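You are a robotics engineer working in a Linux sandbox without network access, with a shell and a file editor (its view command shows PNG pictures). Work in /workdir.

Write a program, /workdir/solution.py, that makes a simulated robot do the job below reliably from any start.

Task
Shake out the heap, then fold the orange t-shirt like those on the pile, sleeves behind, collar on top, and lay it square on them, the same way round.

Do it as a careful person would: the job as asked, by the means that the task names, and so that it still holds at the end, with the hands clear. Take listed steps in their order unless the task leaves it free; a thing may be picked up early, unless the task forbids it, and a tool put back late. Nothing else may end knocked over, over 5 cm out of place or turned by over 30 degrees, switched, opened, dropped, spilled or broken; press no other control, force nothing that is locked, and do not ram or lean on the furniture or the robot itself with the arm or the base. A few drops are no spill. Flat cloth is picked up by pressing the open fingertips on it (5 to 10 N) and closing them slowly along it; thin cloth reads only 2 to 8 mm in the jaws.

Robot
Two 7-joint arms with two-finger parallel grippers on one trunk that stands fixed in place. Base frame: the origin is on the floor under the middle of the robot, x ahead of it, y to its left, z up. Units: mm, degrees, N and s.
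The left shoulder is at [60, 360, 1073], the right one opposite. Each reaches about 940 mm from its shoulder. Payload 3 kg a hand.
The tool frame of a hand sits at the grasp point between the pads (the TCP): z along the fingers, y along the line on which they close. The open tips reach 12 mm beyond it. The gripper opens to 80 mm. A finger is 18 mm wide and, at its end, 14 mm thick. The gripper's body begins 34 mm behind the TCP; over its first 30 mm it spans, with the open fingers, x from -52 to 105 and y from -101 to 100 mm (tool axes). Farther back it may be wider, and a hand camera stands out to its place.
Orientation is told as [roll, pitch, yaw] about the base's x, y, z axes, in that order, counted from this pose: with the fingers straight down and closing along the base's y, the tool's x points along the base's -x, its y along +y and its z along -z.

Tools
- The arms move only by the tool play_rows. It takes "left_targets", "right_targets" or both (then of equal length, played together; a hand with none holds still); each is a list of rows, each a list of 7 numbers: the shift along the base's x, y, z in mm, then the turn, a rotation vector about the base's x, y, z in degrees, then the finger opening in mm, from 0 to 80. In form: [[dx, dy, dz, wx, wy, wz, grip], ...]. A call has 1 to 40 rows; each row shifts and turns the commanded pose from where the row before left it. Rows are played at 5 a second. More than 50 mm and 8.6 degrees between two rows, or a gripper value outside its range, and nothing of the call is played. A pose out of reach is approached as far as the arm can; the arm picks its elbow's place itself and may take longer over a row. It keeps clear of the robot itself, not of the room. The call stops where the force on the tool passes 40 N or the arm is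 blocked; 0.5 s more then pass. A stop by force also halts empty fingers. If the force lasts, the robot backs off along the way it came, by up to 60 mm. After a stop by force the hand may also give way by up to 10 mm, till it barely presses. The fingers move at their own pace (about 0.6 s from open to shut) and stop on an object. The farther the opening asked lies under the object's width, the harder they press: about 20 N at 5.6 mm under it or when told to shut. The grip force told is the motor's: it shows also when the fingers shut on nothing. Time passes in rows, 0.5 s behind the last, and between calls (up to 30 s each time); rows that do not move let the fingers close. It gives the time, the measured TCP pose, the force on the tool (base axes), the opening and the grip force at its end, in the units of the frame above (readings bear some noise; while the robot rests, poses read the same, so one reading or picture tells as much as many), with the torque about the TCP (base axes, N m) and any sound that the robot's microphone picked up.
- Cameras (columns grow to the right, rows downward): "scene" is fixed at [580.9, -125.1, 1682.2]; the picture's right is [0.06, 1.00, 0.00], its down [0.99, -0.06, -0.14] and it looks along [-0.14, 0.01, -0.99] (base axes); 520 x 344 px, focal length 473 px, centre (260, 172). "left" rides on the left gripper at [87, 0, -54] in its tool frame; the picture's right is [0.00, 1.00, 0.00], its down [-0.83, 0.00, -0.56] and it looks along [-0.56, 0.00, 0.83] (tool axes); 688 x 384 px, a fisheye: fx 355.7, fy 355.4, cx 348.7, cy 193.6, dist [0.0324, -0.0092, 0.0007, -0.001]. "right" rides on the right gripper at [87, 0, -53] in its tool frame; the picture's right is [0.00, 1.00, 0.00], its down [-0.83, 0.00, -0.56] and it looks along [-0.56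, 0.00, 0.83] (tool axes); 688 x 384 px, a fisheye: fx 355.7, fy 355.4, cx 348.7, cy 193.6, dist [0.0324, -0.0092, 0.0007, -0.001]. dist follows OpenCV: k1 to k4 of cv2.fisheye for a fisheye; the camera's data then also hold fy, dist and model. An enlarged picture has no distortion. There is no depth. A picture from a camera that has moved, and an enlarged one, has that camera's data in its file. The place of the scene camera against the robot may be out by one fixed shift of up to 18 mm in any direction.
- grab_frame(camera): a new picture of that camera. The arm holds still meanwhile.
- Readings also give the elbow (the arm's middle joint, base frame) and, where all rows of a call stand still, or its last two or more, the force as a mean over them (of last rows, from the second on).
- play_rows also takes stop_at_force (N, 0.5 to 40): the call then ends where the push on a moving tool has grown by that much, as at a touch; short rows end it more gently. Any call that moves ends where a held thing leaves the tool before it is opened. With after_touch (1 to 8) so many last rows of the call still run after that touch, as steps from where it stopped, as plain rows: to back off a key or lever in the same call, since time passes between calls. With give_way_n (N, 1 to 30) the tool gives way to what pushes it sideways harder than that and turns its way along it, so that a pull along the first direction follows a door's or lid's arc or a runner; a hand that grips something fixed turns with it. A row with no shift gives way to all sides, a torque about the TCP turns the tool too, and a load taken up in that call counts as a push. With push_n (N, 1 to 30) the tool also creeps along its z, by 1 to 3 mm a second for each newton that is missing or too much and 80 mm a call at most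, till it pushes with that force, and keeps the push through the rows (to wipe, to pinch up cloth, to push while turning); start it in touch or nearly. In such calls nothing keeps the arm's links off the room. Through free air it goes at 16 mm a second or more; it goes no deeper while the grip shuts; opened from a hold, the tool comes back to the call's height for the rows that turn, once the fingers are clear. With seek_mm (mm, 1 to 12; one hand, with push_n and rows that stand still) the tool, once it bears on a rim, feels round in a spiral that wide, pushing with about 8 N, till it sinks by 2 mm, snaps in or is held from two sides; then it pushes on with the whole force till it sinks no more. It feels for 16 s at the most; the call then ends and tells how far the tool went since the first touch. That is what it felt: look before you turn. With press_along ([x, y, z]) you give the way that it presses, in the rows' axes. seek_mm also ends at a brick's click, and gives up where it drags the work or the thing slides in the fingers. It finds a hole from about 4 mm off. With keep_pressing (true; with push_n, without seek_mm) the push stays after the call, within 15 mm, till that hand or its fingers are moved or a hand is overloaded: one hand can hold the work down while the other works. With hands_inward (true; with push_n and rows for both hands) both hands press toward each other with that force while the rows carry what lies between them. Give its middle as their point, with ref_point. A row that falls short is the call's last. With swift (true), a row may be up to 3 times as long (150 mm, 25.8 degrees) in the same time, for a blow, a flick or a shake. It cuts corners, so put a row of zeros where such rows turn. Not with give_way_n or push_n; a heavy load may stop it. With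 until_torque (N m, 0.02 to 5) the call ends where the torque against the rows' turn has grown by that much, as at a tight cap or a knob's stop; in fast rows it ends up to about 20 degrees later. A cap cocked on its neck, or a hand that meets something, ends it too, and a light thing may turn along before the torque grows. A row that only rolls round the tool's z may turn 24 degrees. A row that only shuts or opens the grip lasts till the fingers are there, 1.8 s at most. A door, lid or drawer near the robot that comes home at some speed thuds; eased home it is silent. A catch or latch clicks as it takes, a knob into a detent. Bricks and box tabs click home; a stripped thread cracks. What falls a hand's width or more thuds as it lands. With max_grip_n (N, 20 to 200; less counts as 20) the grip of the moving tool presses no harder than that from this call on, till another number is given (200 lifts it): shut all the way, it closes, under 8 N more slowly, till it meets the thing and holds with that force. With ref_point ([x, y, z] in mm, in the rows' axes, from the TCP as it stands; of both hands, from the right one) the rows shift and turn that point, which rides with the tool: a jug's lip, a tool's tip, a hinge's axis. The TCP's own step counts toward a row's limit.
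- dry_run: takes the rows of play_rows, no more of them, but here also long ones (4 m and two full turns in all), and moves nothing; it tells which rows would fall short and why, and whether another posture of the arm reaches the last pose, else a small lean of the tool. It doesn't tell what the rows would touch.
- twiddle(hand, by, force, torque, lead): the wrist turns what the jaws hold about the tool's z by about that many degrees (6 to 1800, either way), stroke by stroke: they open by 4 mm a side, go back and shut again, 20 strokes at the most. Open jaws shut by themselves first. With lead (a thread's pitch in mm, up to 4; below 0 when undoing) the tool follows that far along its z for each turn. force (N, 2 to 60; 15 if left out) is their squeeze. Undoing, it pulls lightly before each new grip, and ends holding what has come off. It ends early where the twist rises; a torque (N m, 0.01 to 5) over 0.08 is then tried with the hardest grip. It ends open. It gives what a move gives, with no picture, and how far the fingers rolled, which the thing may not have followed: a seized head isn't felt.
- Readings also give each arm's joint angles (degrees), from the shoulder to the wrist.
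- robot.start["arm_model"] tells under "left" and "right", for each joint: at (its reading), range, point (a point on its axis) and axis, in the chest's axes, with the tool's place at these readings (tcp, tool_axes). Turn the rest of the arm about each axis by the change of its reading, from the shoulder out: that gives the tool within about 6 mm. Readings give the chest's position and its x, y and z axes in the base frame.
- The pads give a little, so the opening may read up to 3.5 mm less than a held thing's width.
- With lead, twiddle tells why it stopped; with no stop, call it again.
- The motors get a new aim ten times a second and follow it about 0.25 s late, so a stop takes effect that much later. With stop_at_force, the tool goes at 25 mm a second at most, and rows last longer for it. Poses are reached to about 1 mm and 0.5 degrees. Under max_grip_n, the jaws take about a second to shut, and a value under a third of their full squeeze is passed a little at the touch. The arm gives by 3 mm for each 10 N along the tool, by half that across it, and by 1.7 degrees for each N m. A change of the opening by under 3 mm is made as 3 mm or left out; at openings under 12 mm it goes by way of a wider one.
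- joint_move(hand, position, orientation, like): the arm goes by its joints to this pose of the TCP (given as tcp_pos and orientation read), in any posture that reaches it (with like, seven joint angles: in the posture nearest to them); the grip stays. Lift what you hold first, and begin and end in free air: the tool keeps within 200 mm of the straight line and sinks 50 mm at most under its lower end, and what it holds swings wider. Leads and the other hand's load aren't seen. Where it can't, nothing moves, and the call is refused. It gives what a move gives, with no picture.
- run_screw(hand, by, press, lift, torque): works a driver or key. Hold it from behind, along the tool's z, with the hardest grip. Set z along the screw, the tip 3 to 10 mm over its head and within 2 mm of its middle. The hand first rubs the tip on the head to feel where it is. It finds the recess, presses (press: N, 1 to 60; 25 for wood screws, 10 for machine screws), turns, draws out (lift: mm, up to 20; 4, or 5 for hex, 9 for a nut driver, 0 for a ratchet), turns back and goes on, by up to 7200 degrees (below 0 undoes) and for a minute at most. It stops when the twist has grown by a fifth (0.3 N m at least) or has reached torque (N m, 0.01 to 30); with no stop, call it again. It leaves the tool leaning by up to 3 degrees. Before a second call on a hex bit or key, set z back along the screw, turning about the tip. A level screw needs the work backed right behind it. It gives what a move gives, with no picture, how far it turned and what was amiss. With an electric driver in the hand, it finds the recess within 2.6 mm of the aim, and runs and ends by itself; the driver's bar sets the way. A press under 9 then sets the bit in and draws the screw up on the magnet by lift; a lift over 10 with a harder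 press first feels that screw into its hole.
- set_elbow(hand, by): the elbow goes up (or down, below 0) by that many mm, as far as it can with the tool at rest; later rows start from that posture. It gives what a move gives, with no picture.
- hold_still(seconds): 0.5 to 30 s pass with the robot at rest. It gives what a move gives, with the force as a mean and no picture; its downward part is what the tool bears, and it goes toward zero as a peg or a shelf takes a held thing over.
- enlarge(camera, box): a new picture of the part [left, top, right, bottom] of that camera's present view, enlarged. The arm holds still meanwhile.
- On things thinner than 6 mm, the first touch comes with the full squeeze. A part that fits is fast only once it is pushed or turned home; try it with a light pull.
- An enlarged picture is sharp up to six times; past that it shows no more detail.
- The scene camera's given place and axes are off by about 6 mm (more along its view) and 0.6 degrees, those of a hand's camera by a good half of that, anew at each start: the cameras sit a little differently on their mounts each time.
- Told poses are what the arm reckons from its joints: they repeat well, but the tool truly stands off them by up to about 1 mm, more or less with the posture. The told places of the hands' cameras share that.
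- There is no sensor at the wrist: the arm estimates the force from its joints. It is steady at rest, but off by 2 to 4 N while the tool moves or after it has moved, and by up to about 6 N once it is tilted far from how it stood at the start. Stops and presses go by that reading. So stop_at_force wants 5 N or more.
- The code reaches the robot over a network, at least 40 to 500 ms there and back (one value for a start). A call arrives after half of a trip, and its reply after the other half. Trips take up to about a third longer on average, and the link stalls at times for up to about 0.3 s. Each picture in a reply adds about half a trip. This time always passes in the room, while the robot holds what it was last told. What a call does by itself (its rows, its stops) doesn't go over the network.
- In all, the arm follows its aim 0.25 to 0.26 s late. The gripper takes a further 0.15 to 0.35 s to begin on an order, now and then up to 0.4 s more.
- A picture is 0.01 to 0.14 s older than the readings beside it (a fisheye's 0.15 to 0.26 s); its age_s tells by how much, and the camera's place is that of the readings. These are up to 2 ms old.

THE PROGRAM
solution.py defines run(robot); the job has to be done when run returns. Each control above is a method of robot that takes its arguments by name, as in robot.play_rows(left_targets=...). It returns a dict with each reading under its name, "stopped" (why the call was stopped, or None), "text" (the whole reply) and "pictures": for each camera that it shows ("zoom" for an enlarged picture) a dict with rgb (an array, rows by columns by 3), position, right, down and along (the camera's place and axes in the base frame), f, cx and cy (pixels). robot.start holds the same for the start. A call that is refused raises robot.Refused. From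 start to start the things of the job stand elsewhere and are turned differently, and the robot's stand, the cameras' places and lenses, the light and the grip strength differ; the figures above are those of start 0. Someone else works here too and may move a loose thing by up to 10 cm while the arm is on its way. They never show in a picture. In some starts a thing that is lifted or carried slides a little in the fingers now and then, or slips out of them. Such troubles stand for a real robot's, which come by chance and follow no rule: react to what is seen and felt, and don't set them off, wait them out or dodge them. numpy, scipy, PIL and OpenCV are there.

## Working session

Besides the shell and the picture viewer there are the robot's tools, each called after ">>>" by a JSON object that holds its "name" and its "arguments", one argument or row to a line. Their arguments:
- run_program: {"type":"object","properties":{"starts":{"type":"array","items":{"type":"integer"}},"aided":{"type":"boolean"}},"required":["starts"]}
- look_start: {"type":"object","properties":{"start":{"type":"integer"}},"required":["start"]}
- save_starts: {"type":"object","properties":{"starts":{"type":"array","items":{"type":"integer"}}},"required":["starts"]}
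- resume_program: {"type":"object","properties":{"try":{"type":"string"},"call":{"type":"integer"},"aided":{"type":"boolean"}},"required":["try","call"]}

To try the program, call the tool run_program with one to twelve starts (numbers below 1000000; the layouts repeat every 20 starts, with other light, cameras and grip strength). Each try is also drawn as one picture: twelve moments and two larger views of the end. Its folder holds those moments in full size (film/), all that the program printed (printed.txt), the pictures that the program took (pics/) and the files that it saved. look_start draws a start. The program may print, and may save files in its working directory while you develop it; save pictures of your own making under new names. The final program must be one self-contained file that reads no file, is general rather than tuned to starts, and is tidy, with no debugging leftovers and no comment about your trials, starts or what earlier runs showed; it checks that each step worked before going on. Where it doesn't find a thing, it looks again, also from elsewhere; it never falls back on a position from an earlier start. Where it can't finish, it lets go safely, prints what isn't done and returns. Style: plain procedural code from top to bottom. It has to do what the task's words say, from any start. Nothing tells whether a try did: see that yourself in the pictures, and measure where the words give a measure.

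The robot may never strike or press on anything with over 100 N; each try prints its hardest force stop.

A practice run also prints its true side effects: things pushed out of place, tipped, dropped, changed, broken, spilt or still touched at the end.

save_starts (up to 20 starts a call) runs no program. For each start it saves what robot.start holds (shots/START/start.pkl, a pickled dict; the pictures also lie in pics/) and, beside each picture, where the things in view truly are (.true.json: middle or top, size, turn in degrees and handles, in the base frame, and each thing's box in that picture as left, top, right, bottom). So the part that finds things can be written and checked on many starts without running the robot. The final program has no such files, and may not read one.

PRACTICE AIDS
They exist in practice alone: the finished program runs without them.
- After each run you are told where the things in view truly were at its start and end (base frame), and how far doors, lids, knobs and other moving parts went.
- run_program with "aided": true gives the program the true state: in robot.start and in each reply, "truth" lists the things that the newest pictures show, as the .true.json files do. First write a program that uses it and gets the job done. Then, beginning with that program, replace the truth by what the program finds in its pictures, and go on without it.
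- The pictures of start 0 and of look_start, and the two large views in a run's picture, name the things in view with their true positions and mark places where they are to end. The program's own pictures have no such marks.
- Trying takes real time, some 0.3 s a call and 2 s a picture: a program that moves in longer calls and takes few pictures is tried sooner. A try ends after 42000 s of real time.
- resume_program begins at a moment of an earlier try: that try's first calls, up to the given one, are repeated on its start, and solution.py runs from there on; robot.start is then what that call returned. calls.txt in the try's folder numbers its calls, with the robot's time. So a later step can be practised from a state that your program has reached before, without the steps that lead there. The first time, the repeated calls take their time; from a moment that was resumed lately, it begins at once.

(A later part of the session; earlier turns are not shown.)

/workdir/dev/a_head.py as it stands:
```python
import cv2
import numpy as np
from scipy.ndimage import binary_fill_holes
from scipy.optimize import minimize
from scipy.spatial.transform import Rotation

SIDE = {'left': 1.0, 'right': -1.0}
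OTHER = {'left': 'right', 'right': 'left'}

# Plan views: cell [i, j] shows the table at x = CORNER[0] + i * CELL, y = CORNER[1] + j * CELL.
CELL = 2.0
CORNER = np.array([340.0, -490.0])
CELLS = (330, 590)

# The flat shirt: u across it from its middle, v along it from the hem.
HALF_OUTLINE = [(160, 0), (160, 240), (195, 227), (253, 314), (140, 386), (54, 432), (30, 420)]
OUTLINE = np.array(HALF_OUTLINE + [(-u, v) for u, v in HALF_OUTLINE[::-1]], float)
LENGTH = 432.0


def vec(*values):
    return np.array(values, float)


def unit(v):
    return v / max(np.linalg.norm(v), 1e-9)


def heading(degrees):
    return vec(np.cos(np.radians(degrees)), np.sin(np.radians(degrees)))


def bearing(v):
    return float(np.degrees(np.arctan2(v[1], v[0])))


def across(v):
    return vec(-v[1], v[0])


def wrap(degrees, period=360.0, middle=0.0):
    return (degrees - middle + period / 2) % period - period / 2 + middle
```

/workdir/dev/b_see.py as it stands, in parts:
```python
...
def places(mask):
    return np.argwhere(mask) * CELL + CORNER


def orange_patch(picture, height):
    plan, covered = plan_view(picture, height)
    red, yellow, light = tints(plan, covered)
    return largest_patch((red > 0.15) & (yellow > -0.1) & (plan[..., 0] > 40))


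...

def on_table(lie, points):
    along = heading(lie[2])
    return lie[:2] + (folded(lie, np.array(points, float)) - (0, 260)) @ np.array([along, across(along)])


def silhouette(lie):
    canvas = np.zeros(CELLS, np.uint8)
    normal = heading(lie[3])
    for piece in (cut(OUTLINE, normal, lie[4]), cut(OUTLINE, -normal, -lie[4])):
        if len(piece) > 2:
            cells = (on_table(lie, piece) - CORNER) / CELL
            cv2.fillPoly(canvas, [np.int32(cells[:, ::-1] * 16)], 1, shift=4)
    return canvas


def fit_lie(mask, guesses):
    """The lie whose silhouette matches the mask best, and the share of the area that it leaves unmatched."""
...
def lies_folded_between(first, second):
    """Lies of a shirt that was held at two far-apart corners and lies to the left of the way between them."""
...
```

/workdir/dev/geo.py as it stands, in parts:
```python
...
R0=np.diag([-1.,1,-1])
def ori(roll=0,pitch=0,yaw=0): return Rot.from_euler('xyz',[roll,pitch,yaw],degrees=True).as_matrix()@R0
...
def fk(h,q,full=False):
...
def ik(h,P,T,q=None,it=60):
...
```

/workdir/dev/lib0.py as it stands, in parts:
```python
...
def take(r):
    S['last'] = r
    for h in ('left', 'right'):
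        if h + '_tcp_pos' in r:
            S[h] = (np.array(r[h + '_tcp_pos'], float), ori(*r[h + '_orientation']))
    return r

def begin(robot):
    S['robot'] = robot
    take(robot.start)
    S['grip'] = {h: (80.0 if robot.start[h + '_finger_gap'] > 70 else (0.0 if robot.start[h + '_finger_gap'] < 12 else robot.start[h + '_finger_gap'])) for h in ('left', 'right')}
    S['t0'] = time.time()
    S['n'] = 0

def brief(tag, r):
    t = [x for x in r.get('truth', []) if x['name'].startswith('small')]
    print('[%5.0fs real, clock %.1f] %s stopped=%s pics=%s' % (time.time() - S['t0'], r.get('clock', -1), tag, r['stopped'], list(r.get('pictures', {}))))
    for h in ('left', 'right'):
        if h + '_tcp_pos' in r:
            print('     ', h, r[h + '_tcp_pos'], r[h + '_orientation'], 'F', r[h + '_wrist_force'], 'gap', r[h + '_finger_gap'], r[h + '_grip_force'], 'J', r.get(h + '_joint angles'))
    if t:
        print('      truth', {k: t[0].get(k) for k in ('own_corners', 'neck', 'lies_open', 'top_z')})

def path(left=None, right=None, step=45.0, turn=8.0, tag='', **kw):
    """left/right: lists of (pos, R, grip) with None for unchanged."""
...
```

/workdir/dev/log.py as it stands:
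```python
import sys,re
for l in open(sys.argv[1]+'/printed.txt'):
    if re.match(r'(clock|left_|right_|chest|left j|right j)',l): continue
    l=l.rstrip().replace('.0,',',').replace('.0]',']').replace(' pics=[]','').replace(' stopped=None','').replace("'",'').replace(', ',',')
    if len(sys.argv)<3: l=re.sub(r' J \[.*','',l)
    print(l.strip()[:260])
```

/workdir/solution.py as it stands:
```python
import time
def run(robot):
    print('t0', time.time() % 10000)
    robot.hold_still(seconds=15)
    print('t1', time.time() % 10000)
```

View /tmp/m.png

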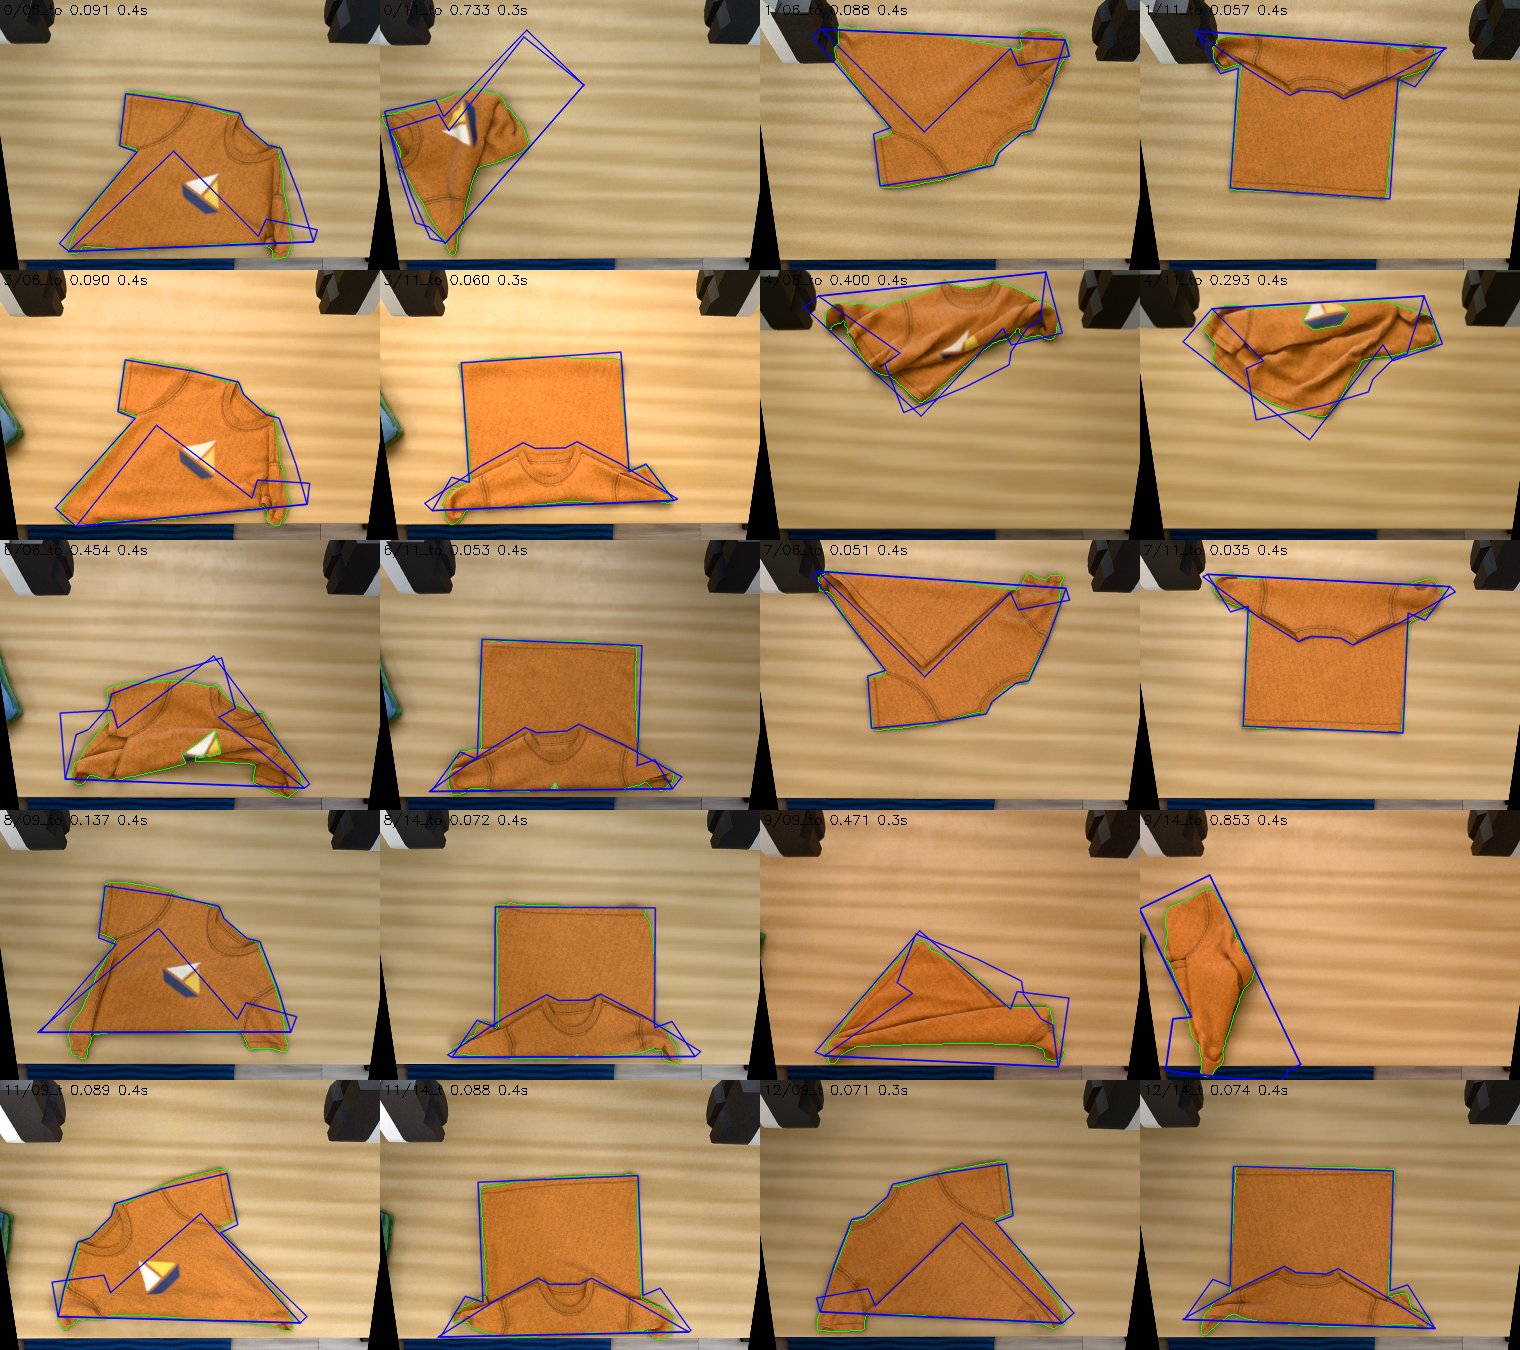

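```bash
cd /workdir; cat > /tmp/k.py <<'E'
import sys; sys.path.insert(0,'dev')
from geo import *
np.set_printoptions(precision=1,suppress=True)
m=AM['left']; P,T,pts,axs=fk('left',m['at'],True)
print(pts,P,m['range'],sep='\n')
for z in (760,900,1100,1230,1300):
    row=[]
    for lean in (0,10,20,30,45,60):
        q=None; best=0
        for r in range(600,960,10):
            q,e,a=ik('left',np.array([60+r,360,z]),ori(0,-lean,0),q,100)
            if e<1 and a<0.3 and q[3]>33: best=r
        row.append(best)
    print(z,row)
E
python3 /tmp/k.py; python3 dev/log.py runs/006_start3 | sed -n 1,12p; grep -h -A3 "pinch p" runs/006_start*/printed.txt | grep gap | sed 's/J \[.*//' | awk '{$1=$1};1' | cut -c1-130 | head -50
```

```text
[[  60.   360.  1073. ]
 [  60.   360.  1073. ]
 [ 137.6  334.4 1378.3]
 [ 210.8  303.  1357. ]
 [ 546.2  158.  1213.1]
 [ 546.2  158.  1213.1]
 [ 626.8  122.6 1106.1]]
[ 626.8  122.6 1006.1]
[[-164.0, 164.0], [-99.0, 99.0], [-164.0, 164.0], [6.0, 174.0], [-164.0, 164.0], [-33.0, 179.0], [-209.0, 119.0]]
760 [790, 830, 850, 870, 880, 880]
900 [800, 840, 870, 890, 920, 920]
1100 [760, 800, 840, 870, 910, 930]
1230 [700, 750, 790, 830, 880, 910]
1300 [660, 700, 750, 800, 850, 890]
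variant 3 toward pos
[    9s real,clock 3.5] side (14 rows)
left [470,250,990.1] [1.7,-80,-81.6] F [1.1,0.2,0.1] gap 70.0 0.0
right [405.3,-354.5,1059.2] [0,0,0] F [-0.2,0.4,-0.1] gap 79.9 0.0
truth {own_corners: [[691,-145,741],[619,-154,741],[563,-51,741],[667,-226,741]],neck: [528,-127,745],lies_open: 0.2,top_z: 851.0}
[   50s real,clock 6.4] to pinch (11 rows)
left [470,250.1,990.1] [1.1,-80,-81] F [-0.4,0.4,0.6] gap 70.0 0.1
right [570.2,-67.1,761.7] [-0.2,0.2,-63.4] F [-0.5,-0.7,-0.4] gap 43.9 0.0
truth {own_corners: [[691,-145,741],[619,-154,741],[563,-51,741],[667,-226,741]],neck: [528,-127,745],lies_open: 0.2,top_z: 849.0}
[  138s real,clock 9] pinch push (8 rows)
left [469.8,250.2,990.2] [1.1,-80,-81.1] F [-0.6,0.7,0.8] gap 70.0 0.0
right [571.2,-67.1,754.9] [0.2,0.2,-63.3] F [-1.3,-1.1,6.7] gap 5.6 16.0
left [469.7, 249.6, 989.5] [-0.2, -80.0, -80.0] F [-1.7, 1.5, -0.4] gap 70.0 0.2
right [572.3, -66.2, 755.8] [0.1, 0.0, -63.2] F [-2.2, 0.7, 7.2] gap 7.7 5.2
left [718.6, 28.8, 754.6] [0.3, 0.2, -139.0] F [-1.5, -1.4, 6.4] gap 3.2 15.5
right [428.7, -222.0, 758.6] [-0.5, -0.1, 40.7] F [-1.1, -1.6, 6.7] gap 8.5 2.3
left [443.7, 161.3, 847.8] [-0.1, -0.2, -4.6] F [-1.2, 0.0, 0.1] gap 0.0 15.4
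right [675.5, 150.1, 835.5] [-0.1, -20.1, 40.0] F [-0.8, -0.6, -1.7] gap 0.0 15.6
left [469.2, 249.6, 990.1] [0.1, -80.1, -80.2] F [1.0, -2.5, 1.5] gap 69.9 0.0
right [607.6, -54.0, 756.6] [0.1, 0.0, 94.7] F [0.4, 0.6, 6.5] gap 4.0 21.7
left [572.6, 44.1, 754.6] [0.3, -0.2, -49.6] F [0.0, 0.2, 3.1] gap 3.6 21.9
right [844.5, -275.3, 756.5] [0.0, -18.9, 6.2] F [-0.4, 0.2, 4.1] gap 4.5 21.7
left [566.1, 122.8, 754.5] [0.3, -0.4, -93.6] F [-0.7, -0.1, 4.0] gap 4.0 15.4
right [548.5, -165.4, 754.8] [-0.2, 0.0, 86.3] F [0.2, 0.7, 2.5] gap 7.8 2.3
left [432.9, 151.5, 756.6] [-0.3, 0.2, 46.0] F [1.8, 0.0, 6.3] gap 4.0 35.2
right [720.6, -124.5, 754.8] [0.1, 0.0, 46.1] F [-0.4, 1.1, 2.2] gap 3.1 43.5
left [688.8, 88.5, 754.8] [0.0, 0.2, 4.9] F [0.9, -3.5, 2.5] gap 3.0 44.2
right [713.8, -192.0, 754.8] [-0.3, -0.3, 5.1] F [0.5, 4.3, 3.4] gap 3.4 43.6
left [439.5, 170.5, 754.7] [-0.2, -0.2, -47.9] F [-0.7, 1.5, 8.5] gap 3.7 43.1
right [736.3, -154.6, 754.7] [-0.1, 0.0, 132.5] F [-2.3, -2.2, 6.7] gap 3.0 42.0
left [727.4, 105.2, 754.6] [-0.1, -0.1, -90.6] F [-2.4, 0.5, 7.2] gap 2.4 33.9
right [725.4, -184.6, 754.8] [-0.3, 0.1, 89.5] F [-0.5, 1.0, 7.5] gap 3.1 42.0
left [470.6, 250.5, 990.5] [-0.1, -80.0, -79.9] F [1.5, 3.9, 2.7] gap 69.9 0.0
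right [572.0, -67.7, 754.8] [0.4, 0.2, -63.3] F [-1.6, 1.1, 6.6] gap 8.6 5.1
left [461.5, -123.9, 890.9] [0.0, -0.1, 74.7] F [-1.3, -0.8, 2.1] gap 0.0 30.0
right [638.2, -252.0, 872.3] [0.1, 0.1, 80.0] F [0.9, 0.4, 0.0] gap 0.0 30.1
left [454.1, -149.0, 876.9] [0.2, 0.2, 76.8] F [-0.1, 0.6, 0.6] gap 0.0 30.2
right [638.0, -250.2, 870.8] [-0.3, 0.1, 77.5] F [0.7, 0.5, -0.1] gap 0.0 30.5
left [469.8, 250.2, 990.2] [1.1, -80.0, -81.1] F [-0.6, 0.7, 0.8] gap 70.0 0.0
right [571.2, -67.1, 754.9] [0.2, 0.2, -63.3] F [-1.3, -1.1, 6.7] gap 5.6 16.0
left [719.2, 31.8, 755.0] [-0.1, -0.1, -48.8] F [2.6, 0.1, 4.0] gap 3.6 19.8
right [428.9, -220.1, 756.1] [-0.2, -0.1, -49.0] F [0.6, -0.2, 4.9] gap 2.3 11.2
left [703.6, 127.5, 755.3] [-0.1, -0.5, -0.2] F [2.2, -1.1, 5.3] gap 2.6 16.7
right [700.1, -156.5, 754.7] [0.5, -0.1, -0.5] F [0.6, 4.2, 3.1] gap 3.6 23.5
left [470.1, 249.7, 990.3] [-0.4, -80.1, -79.5] F [-3.5, -0.5, 1.2] gap 70.1 0.0
right [624.1, -224.1, 756.4] [-0.7, 0.0, 94.6] F [1.7, 0.2, 6.5] gap 3.8 36.6
left [795.1, 93.9, 760.7] [0.3, -15.8, -20.0] F [-1.6, -1.5, 6.6] gap 3.8 37.0
right [794.8, -245.5, 756.6] [-0.5, -0.1, 89.7] F [0.6, 0.8, 6.8] gap 2.2 17.2
left [746.3, 136.8, 756.4] [0.4, 0.1, -108.3] F [-2.2, -0.4, 6.3] gap 2.4 32.6
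right [696.2, -38.4, 754.9] [-0.3, 0.0, 71.5] F [1.2, 0.1, 6.4] gap 3.4 36.6
left [469.9, 250.1, 990.3] [-0.8, -80.0, -79.2] F [-0.6, 0.8, 2.1] gap 69.9 0.0
right [660.5, -211.8, 754.7] [0.4, -0.1, -63.4] F [-2.3, 0.7, 7.4] gap 4.9 40.1
left [468.8, 250.3, 990.0] [0.3, -80.1, -80.3] F [-2.0, -0.9, 1.1] gap 69.9 0.1
right [624.6, -224.7, 756.6] [-0.6, -0.1, 94.4] F [2.3, 0.2, 6.9] gap 7.2 2.6
left [615.4, 69.1, 756.2] [-0.3, -0.1, -31.7] F [0.0, -0.1, 6.6] gap 2.3 24.9
right [422.7, -246.3, 755.7] [0.3, -0.4, -31.7] F [1.3, -0.5, 4.5] gap 3.9 25.0
left [705.6, 93.5, 754.6] [-0.2, -0.3, -3.5] F [-1.7, -2.2, 7.6] gap 2.3 24.8
right [689.2, -185.4, 754.6] [0.1, 0.1, -3.1] F [0.3, 1.7, 7.3] gap 3.6 15.5
left [469.6, 250.5, 990.3] [0.1, -80.2, -80.0] F [-1.4, -0.9, 3.6] gap 69.9 0.1
right [660.1, -213.2, 755.2] [0.5, -0.1, -63.5] F [3.1, 2.9, 7.0] gap 7.6 5.4
left [562.9, 60.2, 754.9] [0.1, -0.1, 39.8] F [-0.6, -0.5, 2.7] gap 3.0 39.8
right [830.8, -259.5, 756.6] [-0.1, -14.4, 7.5] F [0.7, 1.4, 2.9] gap 4.6 41.8
```

```bash
cd /workdir; cat > dev/c_move.py <<'E'

# ---------------------------------------------------------------- moving

class Setback(Exception):
    """A step did not work; the text says which."""


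rig = {}
hands = {'left': {}, 'right': {}}
FINGERS_DOWN = np.diag([-1.0, 1.0, -1.0])
TIP = 12.0
PINCH_GAP = 44.0


def note(reply):
    for name, hand in hands.items():
        if name + '_tcp_pos' in reply:
            hand['pos'] = np.array(reply[name + '_tcp_pos'], float)
            hand['rot'] = Rotation.from_euler('xyz', reply[name + '_orientation'], degrees=True).as_matrix() @ FINGERS_DOWN
            hand['gap'] = reply[name + '_finger_gap']
    return reply


def tool(yaw=0.0, lean=0.0, toward=0.0):
    """Fingers down and turned by yaw, then leaning so that their tips point toward a bearing."""
    leaning = Rotation.from_rotvec([*(-lean * across(heading(toward))), 0], degrees=True)
    return (leaning * Rotation.from_euler('z', yaw, degrees=True)).as_matrix() @ FINGERS_DOWN


def lean_for(name, pos):
    """How far, and toward which bearing, the tool has to lean for the arm to reach pos with ease."""
    out = pos - vec(60, SIDE[name] * 360, 1073)
    lean = np.radians(np.arange(0, 51))
    stretch = np.hypot(np.hypot(out[0], out[1]) - 207 * np.sin(lean) - 88 * np.cos(lean), out[2] + 207 * np.cos(lean) - 88 * np.sin(lean))
    return float(np.argmax(stretch <= max(stretch.min(), 690))), bearing(out)


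def at(name, spot, height, yaw=None, grip=None):
    """A waypoint with the fingertips at that height over a spot of the table."""
    if yaw is not None:
        hands[name]['yaw'] = yaw
    pos = vec(spot[0], spot[1], rig['table'] + TIP + height)
    return pos, tool(hands[name]['yaw'], *lean_for(name, pos)), grip


def play(rows, **options):
    count = len(next(iter(rows.values())))
    for first in range(0, count, 40):
        part = {name + '_targets': [[float(x) for x in row] for row in rows[name][first:first + 40]] for name in rows}
        reply = note(rig['robot'].play_rows(**part, **options))
        for name in rows:
            hands[name]['grip'] = part[name + '_targets'][-1][6]
        if reply['stopped']:
            raise Setback('a move was stopped: %s' % reply['stopped'])
    return reply


def glide(*stops, step=48.0, **options):
    """Goes through the stops in straight lines. A stop gives each moving hand its (pos, rot, grip or None)."""
    names = [name for name in hands if any(name in stop for stop in stops)]
    now = {name: (hands[name]['pos'], hands[name]['rot'], hands[name]['grip']) for name in names}
    rows = {name: [] for name in names}
    for stop in stops:
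        moves = {}
        for name in names:
            pos, rot, grip = stop.get(name, now[name])
            moves[name] = np.r_[pos - now[name][0], Rotation.from_matrix(rot @ now[name][1].T).as_rotvec(degrees=True)]
            now[name] = pos, rot, now[name][2] if grip is None else grip
        count = max(1, *(int(np.ceil(max(np.linalg.norm(m[:3]) / step, np.linalg.norm(m[3:]) / 8.4))) for m in moves.values()))
        for name in names:
            rows[name] += [[*(moves[name] / count), now[name][2]]] * count
    return play(rows, **options)


def spot_of(name):
    return hands[name]['pos'][:2]


def raised(name, by):
    return hands[name]['pos'] + (0, 0, by), hands[name]['rot'], None


def parked(name):
    return at(name, (430, SIDE[name] * 500), 330, yaw=0.0, grip=80.0)


def viewpoint(name):
    hands[name]['yaw'] = 0.0
    return vec(525, SIDE[name] * 70, rig['table'] + 560), tool(0, -13), 80.0


def picture_from(name):
    return note(rig['robot'].grab_frame(camera=name))['pictures'][name]


def look(height=6.0, name='right', holding=False):
    """The shirt's outline from above, seen by one hand while the other is out of the way."""
    stop = {name: viewpoint(name)}
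    if not holding:
        stop[OTHER[name]] = parked(OTHER[name])
    glide(stop)
    mask = orange_patch(picture_from(name), rig['table'] + height)
    if mask.sum() * CELL ** 2 < 12000:
        raise Setback('the orange shirt is not in view')
    return mask


def pinch(grasps, gap=PINCH_GAP):
    """Picks up cloth. A grasp is (spot, inward): the finger on the inward side stays where it is set
    down, and the other one sweeps the cloth up against it."""
    above, down, rows = {}, {}, {}
    for name, (spot, inward) in grasps.items():
        yaw = wrap(bearing(inward) - 90, 180, hands[name]['yaw'])
        pos = vec(*spot, rig['table'] + TIP + 15)
        lean, toward = lean_for(name, pos)
        sideways = wrap(yaw, 180, toward)
        rot = tool(yaw, min(lean / max(np.cos(np.radians(sideways - toward)), 0.3), 40), sideways)
        hands[name]['yaw'] = yaw
        above[name], down[name] = (pos + (0, 0, 110), rot, gap), (pos, rot, gap)
        openings = np.r_[gap, np.linspace(gap, 14, 5), 0, 0, 0]
        rows[name] = [[*(inward * max(a - b, 0.1) / 2 * 0.85), 0, 0, 0, 0, b] for a, b in zip(openings, openings[1:])]
    glide(above, down)
    play(rows, push_n=7)
    play({name: [[0] * 7, [0, 0, 8, 0, 0, 0, 0], [0, 0, 8, 0, 0, 0, 0]] for name in grasps})
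    check_hold(grasps)


def check_hold(names):
    for name in names:
        if hands[name]['gap'] < 0.8:
            raise Setback('the %s hand holds no cloth' % name)


def let_go(inwards, gap=PINCH_GAP):
    """Opens the hands so that the finger on the inward side stays in place, and lifts them off."""
    rows = {}
    for name, inward in inwards.items():
        rows[name] = [[*(-inward * gap / 6 * 0.85), 0, 0, 0, 0, gap * k / 3] for k in (1, 2, 3)]
        rows[name] += [[0, 0, up, 0, 0, 0, gap] for up in (0.2, 0.2, 10, 25, 45, 45)]
    play(rows)


def shake(names):
    down_and_up = [[35, 0, -60, 0, 0, 0, 0], [-35, 0, 60, 0, 0, 0, 0]]
    play({name: down_and_up * 2 + [[0] * 7] * 3 for name in names}, swift=True)
    check_hold(names)

E
cat > dev/d_steps.py <<'E'

# ---------------------------------------------------------------- shaking out

WIDTH = 182.0
HEM_HOLD, SLEEVE_HOLD = vec(137, 42), vec(222, 289)


def tip_toward(mask, score):
    """The point of the mask that scores highest, and the way into the cloth from it."""
    points = places(mask)
    tip = points[np.argsort(score(points))[-4:]].mean(0)
    return tip, unit(points[np.linalg.norm(points - tip, axis=1) < 55].mean(0) - tip)


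def trail_out(name):
    """Lifts the shirt by one hand, shakes it and draws it out on the table, lowest point first."""
    start, end = vec(440, -40 - SIDE[name] * 190), vec(785, -40 + SIDE[name] * 245)
    glide({name: at(name, spot_of(name), 250), OTHER[name]: parked(OTHER[name])}, {name: at(name, start, 560, yaw=0.0)})
    shake([name])
    glide({name: at(name, start, 490)}, {name: at(name, end, 45)})
    check_hold([name])


def shake_out():
    """Takes the shirt by two opposite ends, shakes it and lays it down; gives the two places."""
    mask = look(20)
    middle = places(mask).mean(0)
    tip, inward = tip_toward(mask, lambda points: np.linalg.norm(points - middle, axis=1))
    name = 'right' if tip[1] < 60 else 'left'
    if name == 'left':
        glide({'right': parked('right')})
    pinch({name: (tip + 26 * inward, inward)})
    for _ in range(3):
        trail_out(name)
        holder, name = name, OTHER[name]
        mask = look(8, name, holding=True)
        tip, inward = tip_toward(mask, lambda points: np.linalg.norm(points - spot_of(holder), axis=1))
        length = np.linalg.norm(tip - spot_of(holder))
        log('rope', length)
        pinch({name: (tip + 26 * inward, inward)})
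        if length > 440:
            break
        let_go({holder: vec(0, 0)})
    else:
        raise Setback('the shirt does not hang out to its full length')
    span = np.linalg.norm(spot_of('left') - spot_of('right')) + 10

    def pair(x, height, slack=0.0):
        return {name: at(name, (x, -40 + SIDE[name] * (span - slack) / 2), height, yaw=0.0) for name in hands}

    glide({name: at(name, spot_of(name), 150) for name in hands}, pair(700, 420))
    shake(hands)
    glide(pair(850, 370), pair(850, 330), pair(490, 30), pair(465, 12, 8))
    check_hold(hands)
    ends = spot_of('left'), spot_of('right')
    let_go({name: vec(0, 0) for name in hands})
    return ends


# ---------------------------------------------------------------- folding

def lies_free(lie, point):
    """Whether no distant part of the shirt lies on or under this point of it."""
    normal = heading(lie[3])
    beyond = point @ normal - lie[4]
    twin = point - 2 * beyond * normal
    return abs(beyond) < 45 or cv2.pointPolygonTest(OUTLINE.astype(np.float32), tuple(map(float, twin)), True) < -15


def side_grasps(mask, lie, side):
    """Grasps for the hem's corner and the sleeve's end on one side, set on the outline as it is seen."""
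    grasps = []
    for corner, inner, spot in (((160, 0), (110, 50), (138, 27)), ((253, 314), (190, 302), (222, 308))):
        corner, inner, spot = (vec(side * u, v) for u, v in (corner, inner, spot))
        expected, outward = on_table(lie, corner), unit(on_table(lie, corner) - on_table(lie, inner))
        tip, inward = tip_toward(mask, lambda points: (points - expected) @ outward - 0.5 * np.linalg.norm(points - expected, axis=1))
        if abs(spot @ heading(lie[3]) - lie[4]) < 55 or np.linalg.norm(tip - expected) > 25:
            grasps.append((tip + 26 * inward, inward))
        else:
            along = unit(on_table(lie, spot + (0, 1)) - on_table(lie, spot))
            grasps.append((on_table(lie, spot) + 0.7 * (tip - expected), along if corner[1] < 100 else -along))
    return grasps


def turn_over(ends, rest, arch=0.8, step=32.0):
    """Carries what the hands hold in an arch to the ends, where it comes to rest at that height."""
    starts = {name: spot_of(name) for name in ends}
    stops = []
    for share, rise in ((0.2, 0.5), (0.45, 1.0), (0.6, 1.0), (0.85, 0.5), (1.0, 0.0)):
        stops.append({name: at(name, starts[name] + share * (ends[name] - starts[name]),
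                               rest + rise * arch * np.linalg.norm(ends[name] - starts[name]) / 2 * 0.9) for name in ends})
    glide(*stops, step=step)
    check_hold(ends)


def lay_and_fold(mask, lie, side):
    """Hangs the shirt from one side, lays it on its front and folds that side in. Gives the lie expected."""
    hem, sleeve = side_grasps(mask, lie, side)
    sleeve_hand = 'left' if sleeve[0][1] > hem[0][1] else 'right'
    hem_hand, sense = OTHER[sleeve_hand], SIDE[sleeve_hand]
    grasps = {hem_hand: hem, sleeve_hand: sleeve}
    swing = wrap(sense * 90 - bearing(sleeve[0] - hem[0]))
    for name in hands:
        hands[name]['yaw'] = -swing / 2
    pinch(grasps)
    chord = SLEEVE_HOLD - HEM_HOLD
    span = np.linalg.norm(chord)
    log('span', np.linalg.norm(spot_of('left') - spot_of('right')), span, 'swing', swing)
    yaws = {name: hands[name]['yaw'] + swing for name in hands}
    middle = (spot_of('left') + spot_of('right')) / 2
    half = span / 2 * heading(90 - swing / 2)

    def pair(x, height):
        return {name: at(name, (x, sense * 40 + SIDE[name] * span / 2), height, yaw=yaws[name]) for name in hands}

    glide({name: at(name, middle + SIDE[name] * half, 260, yaw=yaws[name] - swing / 2) for name in hands}, pair(620, 520))
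    shake(hands)
    way = choose_way(sense, side)
    first, last = (880, 395) if way < 0 else (410, 880)
    glide(pair(first, 500), pair(first, 460), pair(last - way * 45, 50), pair(last, 14))
    check_hold(hands)
    peek('laid')
    along = (vec(0, sense) * chord[1] + vec(-way, 0) * chord[0]) / span
    inward = (vec(-way, 0) * chord[1] - vec(0, sense) * chord[0]) / span
    origin = spot_of(hem_hand) + HEM_HOLD[0] * inward + (260 - HEM_HOLD[1]) * along
    ends = {name: spot_of(name) + (2 * (hold[0] - WIDTH / 2) - 4) * inward for name, hold in ((hem_hand, HEM_HOLD), (sleeve_hand, SLEEVE_HOLD))}
    turn_over(ends, 14)
    let_go({name: heading(bearing(grasps[name][1]) + swing) for name in hands})
    turn = bearing(along) - 90
    return vec(*origin, turn, 180 if heading(turn) @ inward > 0 else 0, WIDTH / 2)


def fold_other_side(mask, lie):
    side = -np.sign(heading(lie[3])[0])
    normal = heading(lie[2] + lie[3])
    crease = on_table(lie, lie[4] * heading(lie[3])) @ normal - WIDTH
    hem, sleeve = side_grasps(mask, lie, side)
    sleeve_hand = 'left' if sleeve[0][1] > hem[0][1] else 'right'
    grasps = {OTHER[sleeve_hand]: hem, sleeve_hand: sleeve}
    ends = {}
    for name, (spot, inward) in grasps.items():
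        held = spot + 19 * inward
        ends[name] = held + (2 * (crease - held @ normal) - 8) * normal
    pinch(grasps)
    turn_over(ends, 18)
    let_go({name: grasps[name][1] for name in hands})


def box_of(mask, along):
    """Middle, lengthwise direction (the one nearer to along), length and width of the mask's box."""
    points = places(mask).astype(np.float32)
    turn = wrap(cv2.minAreaRect(points)[2], 90, bearing(along))
    axes = np.array([heading(turn), across(heading(turn))])
    low, high = np.percentile(points @ axes.T, [0.3, 99.7], axis=0)
    return (low + high) / 2 @ axes, axes[0], *(high - low + 3)


def end_of(mask, middle, outward):
    offsets = places(mask) - middle
    return middle + outward * (offsets @ outward)[np.abs(offsets @ across(outward)) < 10].max()


def swing_strip(mask, collar):
    """Turns the strip by its ends until its collar points at the robot."""
    middle, collar, length, width = box_of(mask, collar)
    collar_hand = 'left' if collar[1] > 0 else 'right'
    swing = wrap(180 - bearing(collar))
    ways = {collar_hand: collar, OTHER[collar_hand]: -collar}
    pinch({name: (end_of(mask, middle, way) - 26 * way, -way) for name, way in ways.items()})
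    middle = (spot_of('left') + spot_of('right')) / 2
    half = np.linalg.norm(spot_of('left') - spot_of('right')) / 2
    goal = vec(645, -SIDE[collar_hand] * 70)
    yaws = {name: hands[name]['yaw'] for name in hands}
    stops = []
    for share in np.linspace(0, 1, 7)[1:]:
        centre = middle + share * (goal - middle)
        stops.append({name: at(name, centre + half * heading(bearing(way) + share * swing), 22 if share < 1 else 14, yaw=yaws[name] + share * swing) for name, way in ways.items()})
    glide(*stops)
    check_hold(hands)
    let_go({name: -heading(bearing(way) + swing) for name, way in ways.items()})


def side_by_side(spots, inward):
    """Pinches two close spots of one edge, the hand cameras turned outward."""
    first, second = sorted(spots, key=lambda spot: -spot[1])
    turn = bearing(first - second) - 90
    for name in hands:
        hands[name]['yaw'] = turn - SIDE[name] * 90
    apart = unit(first - second) * 110
    glide({'left': at('left', first + apart, 200), 'right': at('right', second - apart, 200)})
    pinch({'left': (first, inward), 'right': (second, inward)})


def part_hands():
    apart = unit(spot_of('left') - spot_of('right')) * 110
    glide({name: at(name, spot_of(name) + SIDE[name] * apart, 220) for name in hands})


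def fold_in_half(mask, collar, which, arch):
    middle, collar, length, width = box_of(mask, collar)
    way = collar if which == 'collar' else -collar
    inset = 40 if which == 'collar' else 26
    side_by_side([middle + (length / 2 - inset) * way + s * 66 * across(way) for s in (1, -1)], -way)
    travel = length - 2 * (inset + 19) + (8 if which == 'collar' else -14)
    turn_over({name: spot_of(name) - travel * way for name in hands}, 24, arch)
    let_go({name: -way for name in hands})
    part_hands()


def fold_hem_alone(mask, collar, arch):
    middle, collar, length, width = box_of(mask, collar)
    name = 'right' if collar[1] > 0 else 'left'
    if name == 'left':
        glide({'right': parked('right')})
    pinch({name: (middle - (length / 2 - 26) * collar, collar)})
    turn_over({name: spot_of(name) + (length - 2 * 45 - 14) * collar}, 24, arch)
    let_go({name: collar})


def flip(mask, collar):
    middle, collar, length, width = box_of(mask, collar)
    spots = [middle - (length / 2 - 20) * collar + s * 66 * across(collar) for s in (1, -1)]
    swing = wrap(180 - bearing(collar))
    spots.sort(key=lambda spot: -spot @ heading(90 - swing))
    for name in hands:
        hands[name]['yaw'] = -swing - SIDE[name] * 90
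    apart = heading(90 - swing) * 110
    glide({'left': at('left', spots[0] + apart, 200), 'right': at('right', spots[1] - apart, 200)})
    pinch({'left': (spots[0], collar), 'right': (spots[1], collar)})
    start = (spot_of('left') + spot_of('right')) / 2

    def pair(centre, height, turn=0.0):
        return {name: at(name, centre + SIDE[name] * 66 * heading(90 + turn), height, yaw=turn - SIDE[name] * 90) for name in hands}

    glide(pair(start + 120 * collar, 230, -swing), pair(vec(700, 20), 240, -swing / 2), pair(vec(830, 40), 220), pair(vec(830, 40), 190), pair(vec(660, 40), 35), pair(vec(630, 40), 14), step=36)
    check_hold(hands)
    let_go({name: vec(1, 0) for name in hands})
    part_hands()

E
cat > dev/z_dev.py <<'E'

# ---------------------------------------------------------------- dev
import pickle, time, traceback
DEV = {'n': 0, 't0': time.time(), 'truth': {}, 'clock': 0}
STARTS = {0: [627, 122, 1006], 1: [618, 158, 1015], 2: [581, 116, 1105], 3: [679, 44, 1062], 4: [407, 55, 1051], 5: [478, 78, 1003], 6: [664, 152, 1054], 7: [561, 141, 1084], 8: [522, 151, 1047], 9: [581, 108, 1013], 10: [534, 130, 1033], 11: [478, 81, 1011], 12: [526, 98, 1112], 13: [678, 135, 1110], 14: [629, 152, 1067], 15: [407, 56, 1072], 16: [536, 118, 1042], 17: [596, 154, 1105], 18: [630, 117, 1096], 19: [538, 139, 1008]}

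def fmt(x):
    if isinstance(x, (np.ndarray, list, tuple)):
        return '[' + ','.join(fmt(y) for y in x) + ']'
    if isinstance(x, (float, np.floating)):
        return '%.3f' % x if 0 < abs(x) < 1 else ('%.1f' % x if abs(x) < 100 else '%.0f' % x)
    return str(x)

def log(*a):
    with open('log.txt', 'a') as f:
        f.write('%4.0f %5.1f ' % (time.time() - DEV['t0'], DEV['clock']) + ' '.join(fmt(x) for x in a) + '\n')

_note = note
def note(reply):
    _note(reply)
    DEV['clock'] = reply.get('clock', DEV['clock'])
    for t in reply.get('truth') or []:
        DEV['truth'][t['name'][:5] + ('_top' if t['name'].startswith('folded') and t['centre'][2] > 765 else '')] = t
    return reply

_play = play
def play(rows, **options):
    import sys
    f = sys._getframe(1); who = []
    while f and len(who) < 3 and f.f_code.co_name != 'run':
        who.append(f.f_code.co_name); f = f.f_back
    want = {n: hands[n]['pos'] + np.sum(np.array(rows[n], float)[:, :3], 0) for n in rows}
    try:
        r = _play(rows, **options)
    except Setback as e:
        log('   STOP', '<'.join(who), str(e), *[(n[0], hands[n]['pos']) for n in rows]); raise
    DEV['calls'] = DEV.get('calls', 0) + 1
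    log('   ', '<'.join(who), *['%s %s miss %.0f gap %.1f F %s J %s' % (n[0].upper(), fmt(hands[n]['pos']), np.linalg.norm(want[n] - hands[n]['pos']), hands[n]['gap'], fmt(np.round(r[n + '_wrist_force']).astype(int)), fmt(np.round(r[n + '_joint angles']).astype(int))) for n in rows])
    return r

def save(p, tag):
    DEV['n'] += 1
    pickle.dump((p, dict(DEV['truth'])), open('%02d_%s.pkl' % (DEV['n'], tag), 'wb'))
    t = DEV['truth'].get('small', {})
    log('pic', DEV['n'], tag, *[t.get(k) for k in ('own_corners', 'neck', 'lies_open', 'top_z')])

_picture_from = picture_from
def picture_from(name):
    p = _picture_from(name)
    save(p, DEV.get('tag', 'look'))
    return p

def peek(tag, cams=('scene',)):
    for c in cams:
        save(note(rig['robot'].grab_frame(camera=c))['pictures'][c], tag + '_' + c)

def stage(tag):
    DEV['tag'] = tag
    log('STAGE', tag)

def begin(robot):
    rig['robot'] = robot
    rig['table'] = 738.0
    note(robot.start)
    for name, hand in hands.items():
        hand['grip'] = 0.0 if hand['gap'] < 13 else min(80.0, hand['gap'])
        hand['yaw'] = bearing(hand['rot'][:, 1]) - 90
    p = np.array(robot.start['left_tcp_pos'])
    DEV['v'] = min(STARTS, key=lambda k: np.linalg.norm(p - STARTS[k]))
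E
cat > dev/e4.py <<'E'

def choose_way(sense, side):
    peek('hang', ('left', 'right', 'scene'))
    T = np.array(DEV['truth']['small']['own_corners'])
    hem = int(np.argmax(T[:2, 2]))
    way = -1 if (hem == 0) == (sense < 0) else 1
    log('hem', hem, 'sense', sense, 'way', way)
    return way

def view_pile():
    glide({'left': (vec(640, 420, 1150), tool(0, -34), 80.0), 'right': parked('right')})
    hands['left']['yaw'] = 0.0
    picture_from('left')
    P = DEV['truth']['folde_top']
    log('pile', P['centre'], P['yaw'] + 90)
    return vec(*P['centre'][:2]), heading(P['yaw'] + 90)

def transport(mask, collar, mode, lift):
    middle, collar, length, width = box_of(mask, collar)
    log('packet', middle, bearing(collar), length, width)
    pile, way = view_pile()
    if mode == 'corner':
        offset = vec(-length / 2, width / 2)
    else:
        offset = vec(0, width / 2)
    outward = unit(offset @ np.array([collar, across(collar)]))
    edge = end_of(mask, middle, outward)
    pinch({'left': (edge - (24 if mode == 'corner' else 20) * outward, -outward)})
    reach = np.linalg.norm(spot_of('left') - middle)
    start = spot_of('left')
    final = unit(pile - start + 80 * unit(pile - start) - 0 * outward)
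    end = pile + reach * final
    yaw = hands['left']['yaw'] + wrap(bearing(final) - bearing(outward))
    glide({'left': at('left', start + 60 * unit(final + outward), 44 + lift)}, {'left': at('left', pile - 20 * final, 44 + lift, yaw=yaw)}, step=30)
    peek('climb')
    glide({'left': at('left', end - 30 * final, 44 + 30)}, {'left': at('left', end, 44 + 12)}, step=25)
    check_hold(['left'])
    let_go({'left': -final})
    stage('placed')
    view_pile()
    glide({'left': (vec(450, 250, 1000), tool(35, 10, 35), 80.0)})
    picture_from('left')

def run(robot):
    begin(robot)
    v = DEV['v']
    half = ('collar', 'hem', 'alone')[v % 3]
    arch = (0.8, 0.45)[v // 3 % 2]
    mode, lift = (('corner', 30), ('edge', 50), ('corner', 70), ('edge', 110))[v // 3 % 4]
    log('variant', v, half, arch, mode, lift)
    try:
        for attempt in range(2):
            try:
                stage('heap')
                ends = shake_out()
                stage('spread')
                mask = look()
                lie, misfit = fit_lie(mask, lies_folded_between(*ends))
                sides = [s for s in (1, -1) if lies_free(lie, HEM_HOLD * (s, 1)) and lies_free(lie, SLEEVE_HOLD * (s, 1))]
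                log('lie', lie, misfit, sides)
                if misfit > 0.22 or not sides:
                    raise Setback('tangled')
                side = max(sides, key=lambda s: abs((on_table(lie, HEM_HOLD * (s, 1)) - on_table(lie, SLEEVE_HOLD * (s, 1)))[1]) - abs(on_table(lie, HEM_HOLD * (s, 1))[1]))
                lie = lay_and_fold(mask, lie, side)
                break
            except Setback as e:
                log('SETBACK', str(e))
                if attempt or DEV['clock'] > 90: raise
                let_go({name: vec(0, 0) for name in hands})
        stage('fold1')
        mask = look(10)
        log('expected', lie)
        lie, misfit = fit_lie(mask, [lie])
        log('lie', lie, misfit)
        if misfit > 0.3: raise Setback('fold1 bad')
        fold_other_side(mask, lie)
        stage('fold2')
        mask = look(12)
        collar = heading(lie[2] + 90)
        log('strip', *box_of(mask, collar))
        if half == 'alone':
            collar = box_of(mask, collar)[1]
            fold_hem_alone(mask, collar, arch)
        else:
            swing_strip(mask, collar)
            stage('swung')
            mask = look(12)
            collar = vec(-1, 0)
            log('strip', *box_of(mask, collar))
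            fold_in_half(mask, collar, half, arch)
        stage('half')
        mask = look(18)
        if half != 'collar':
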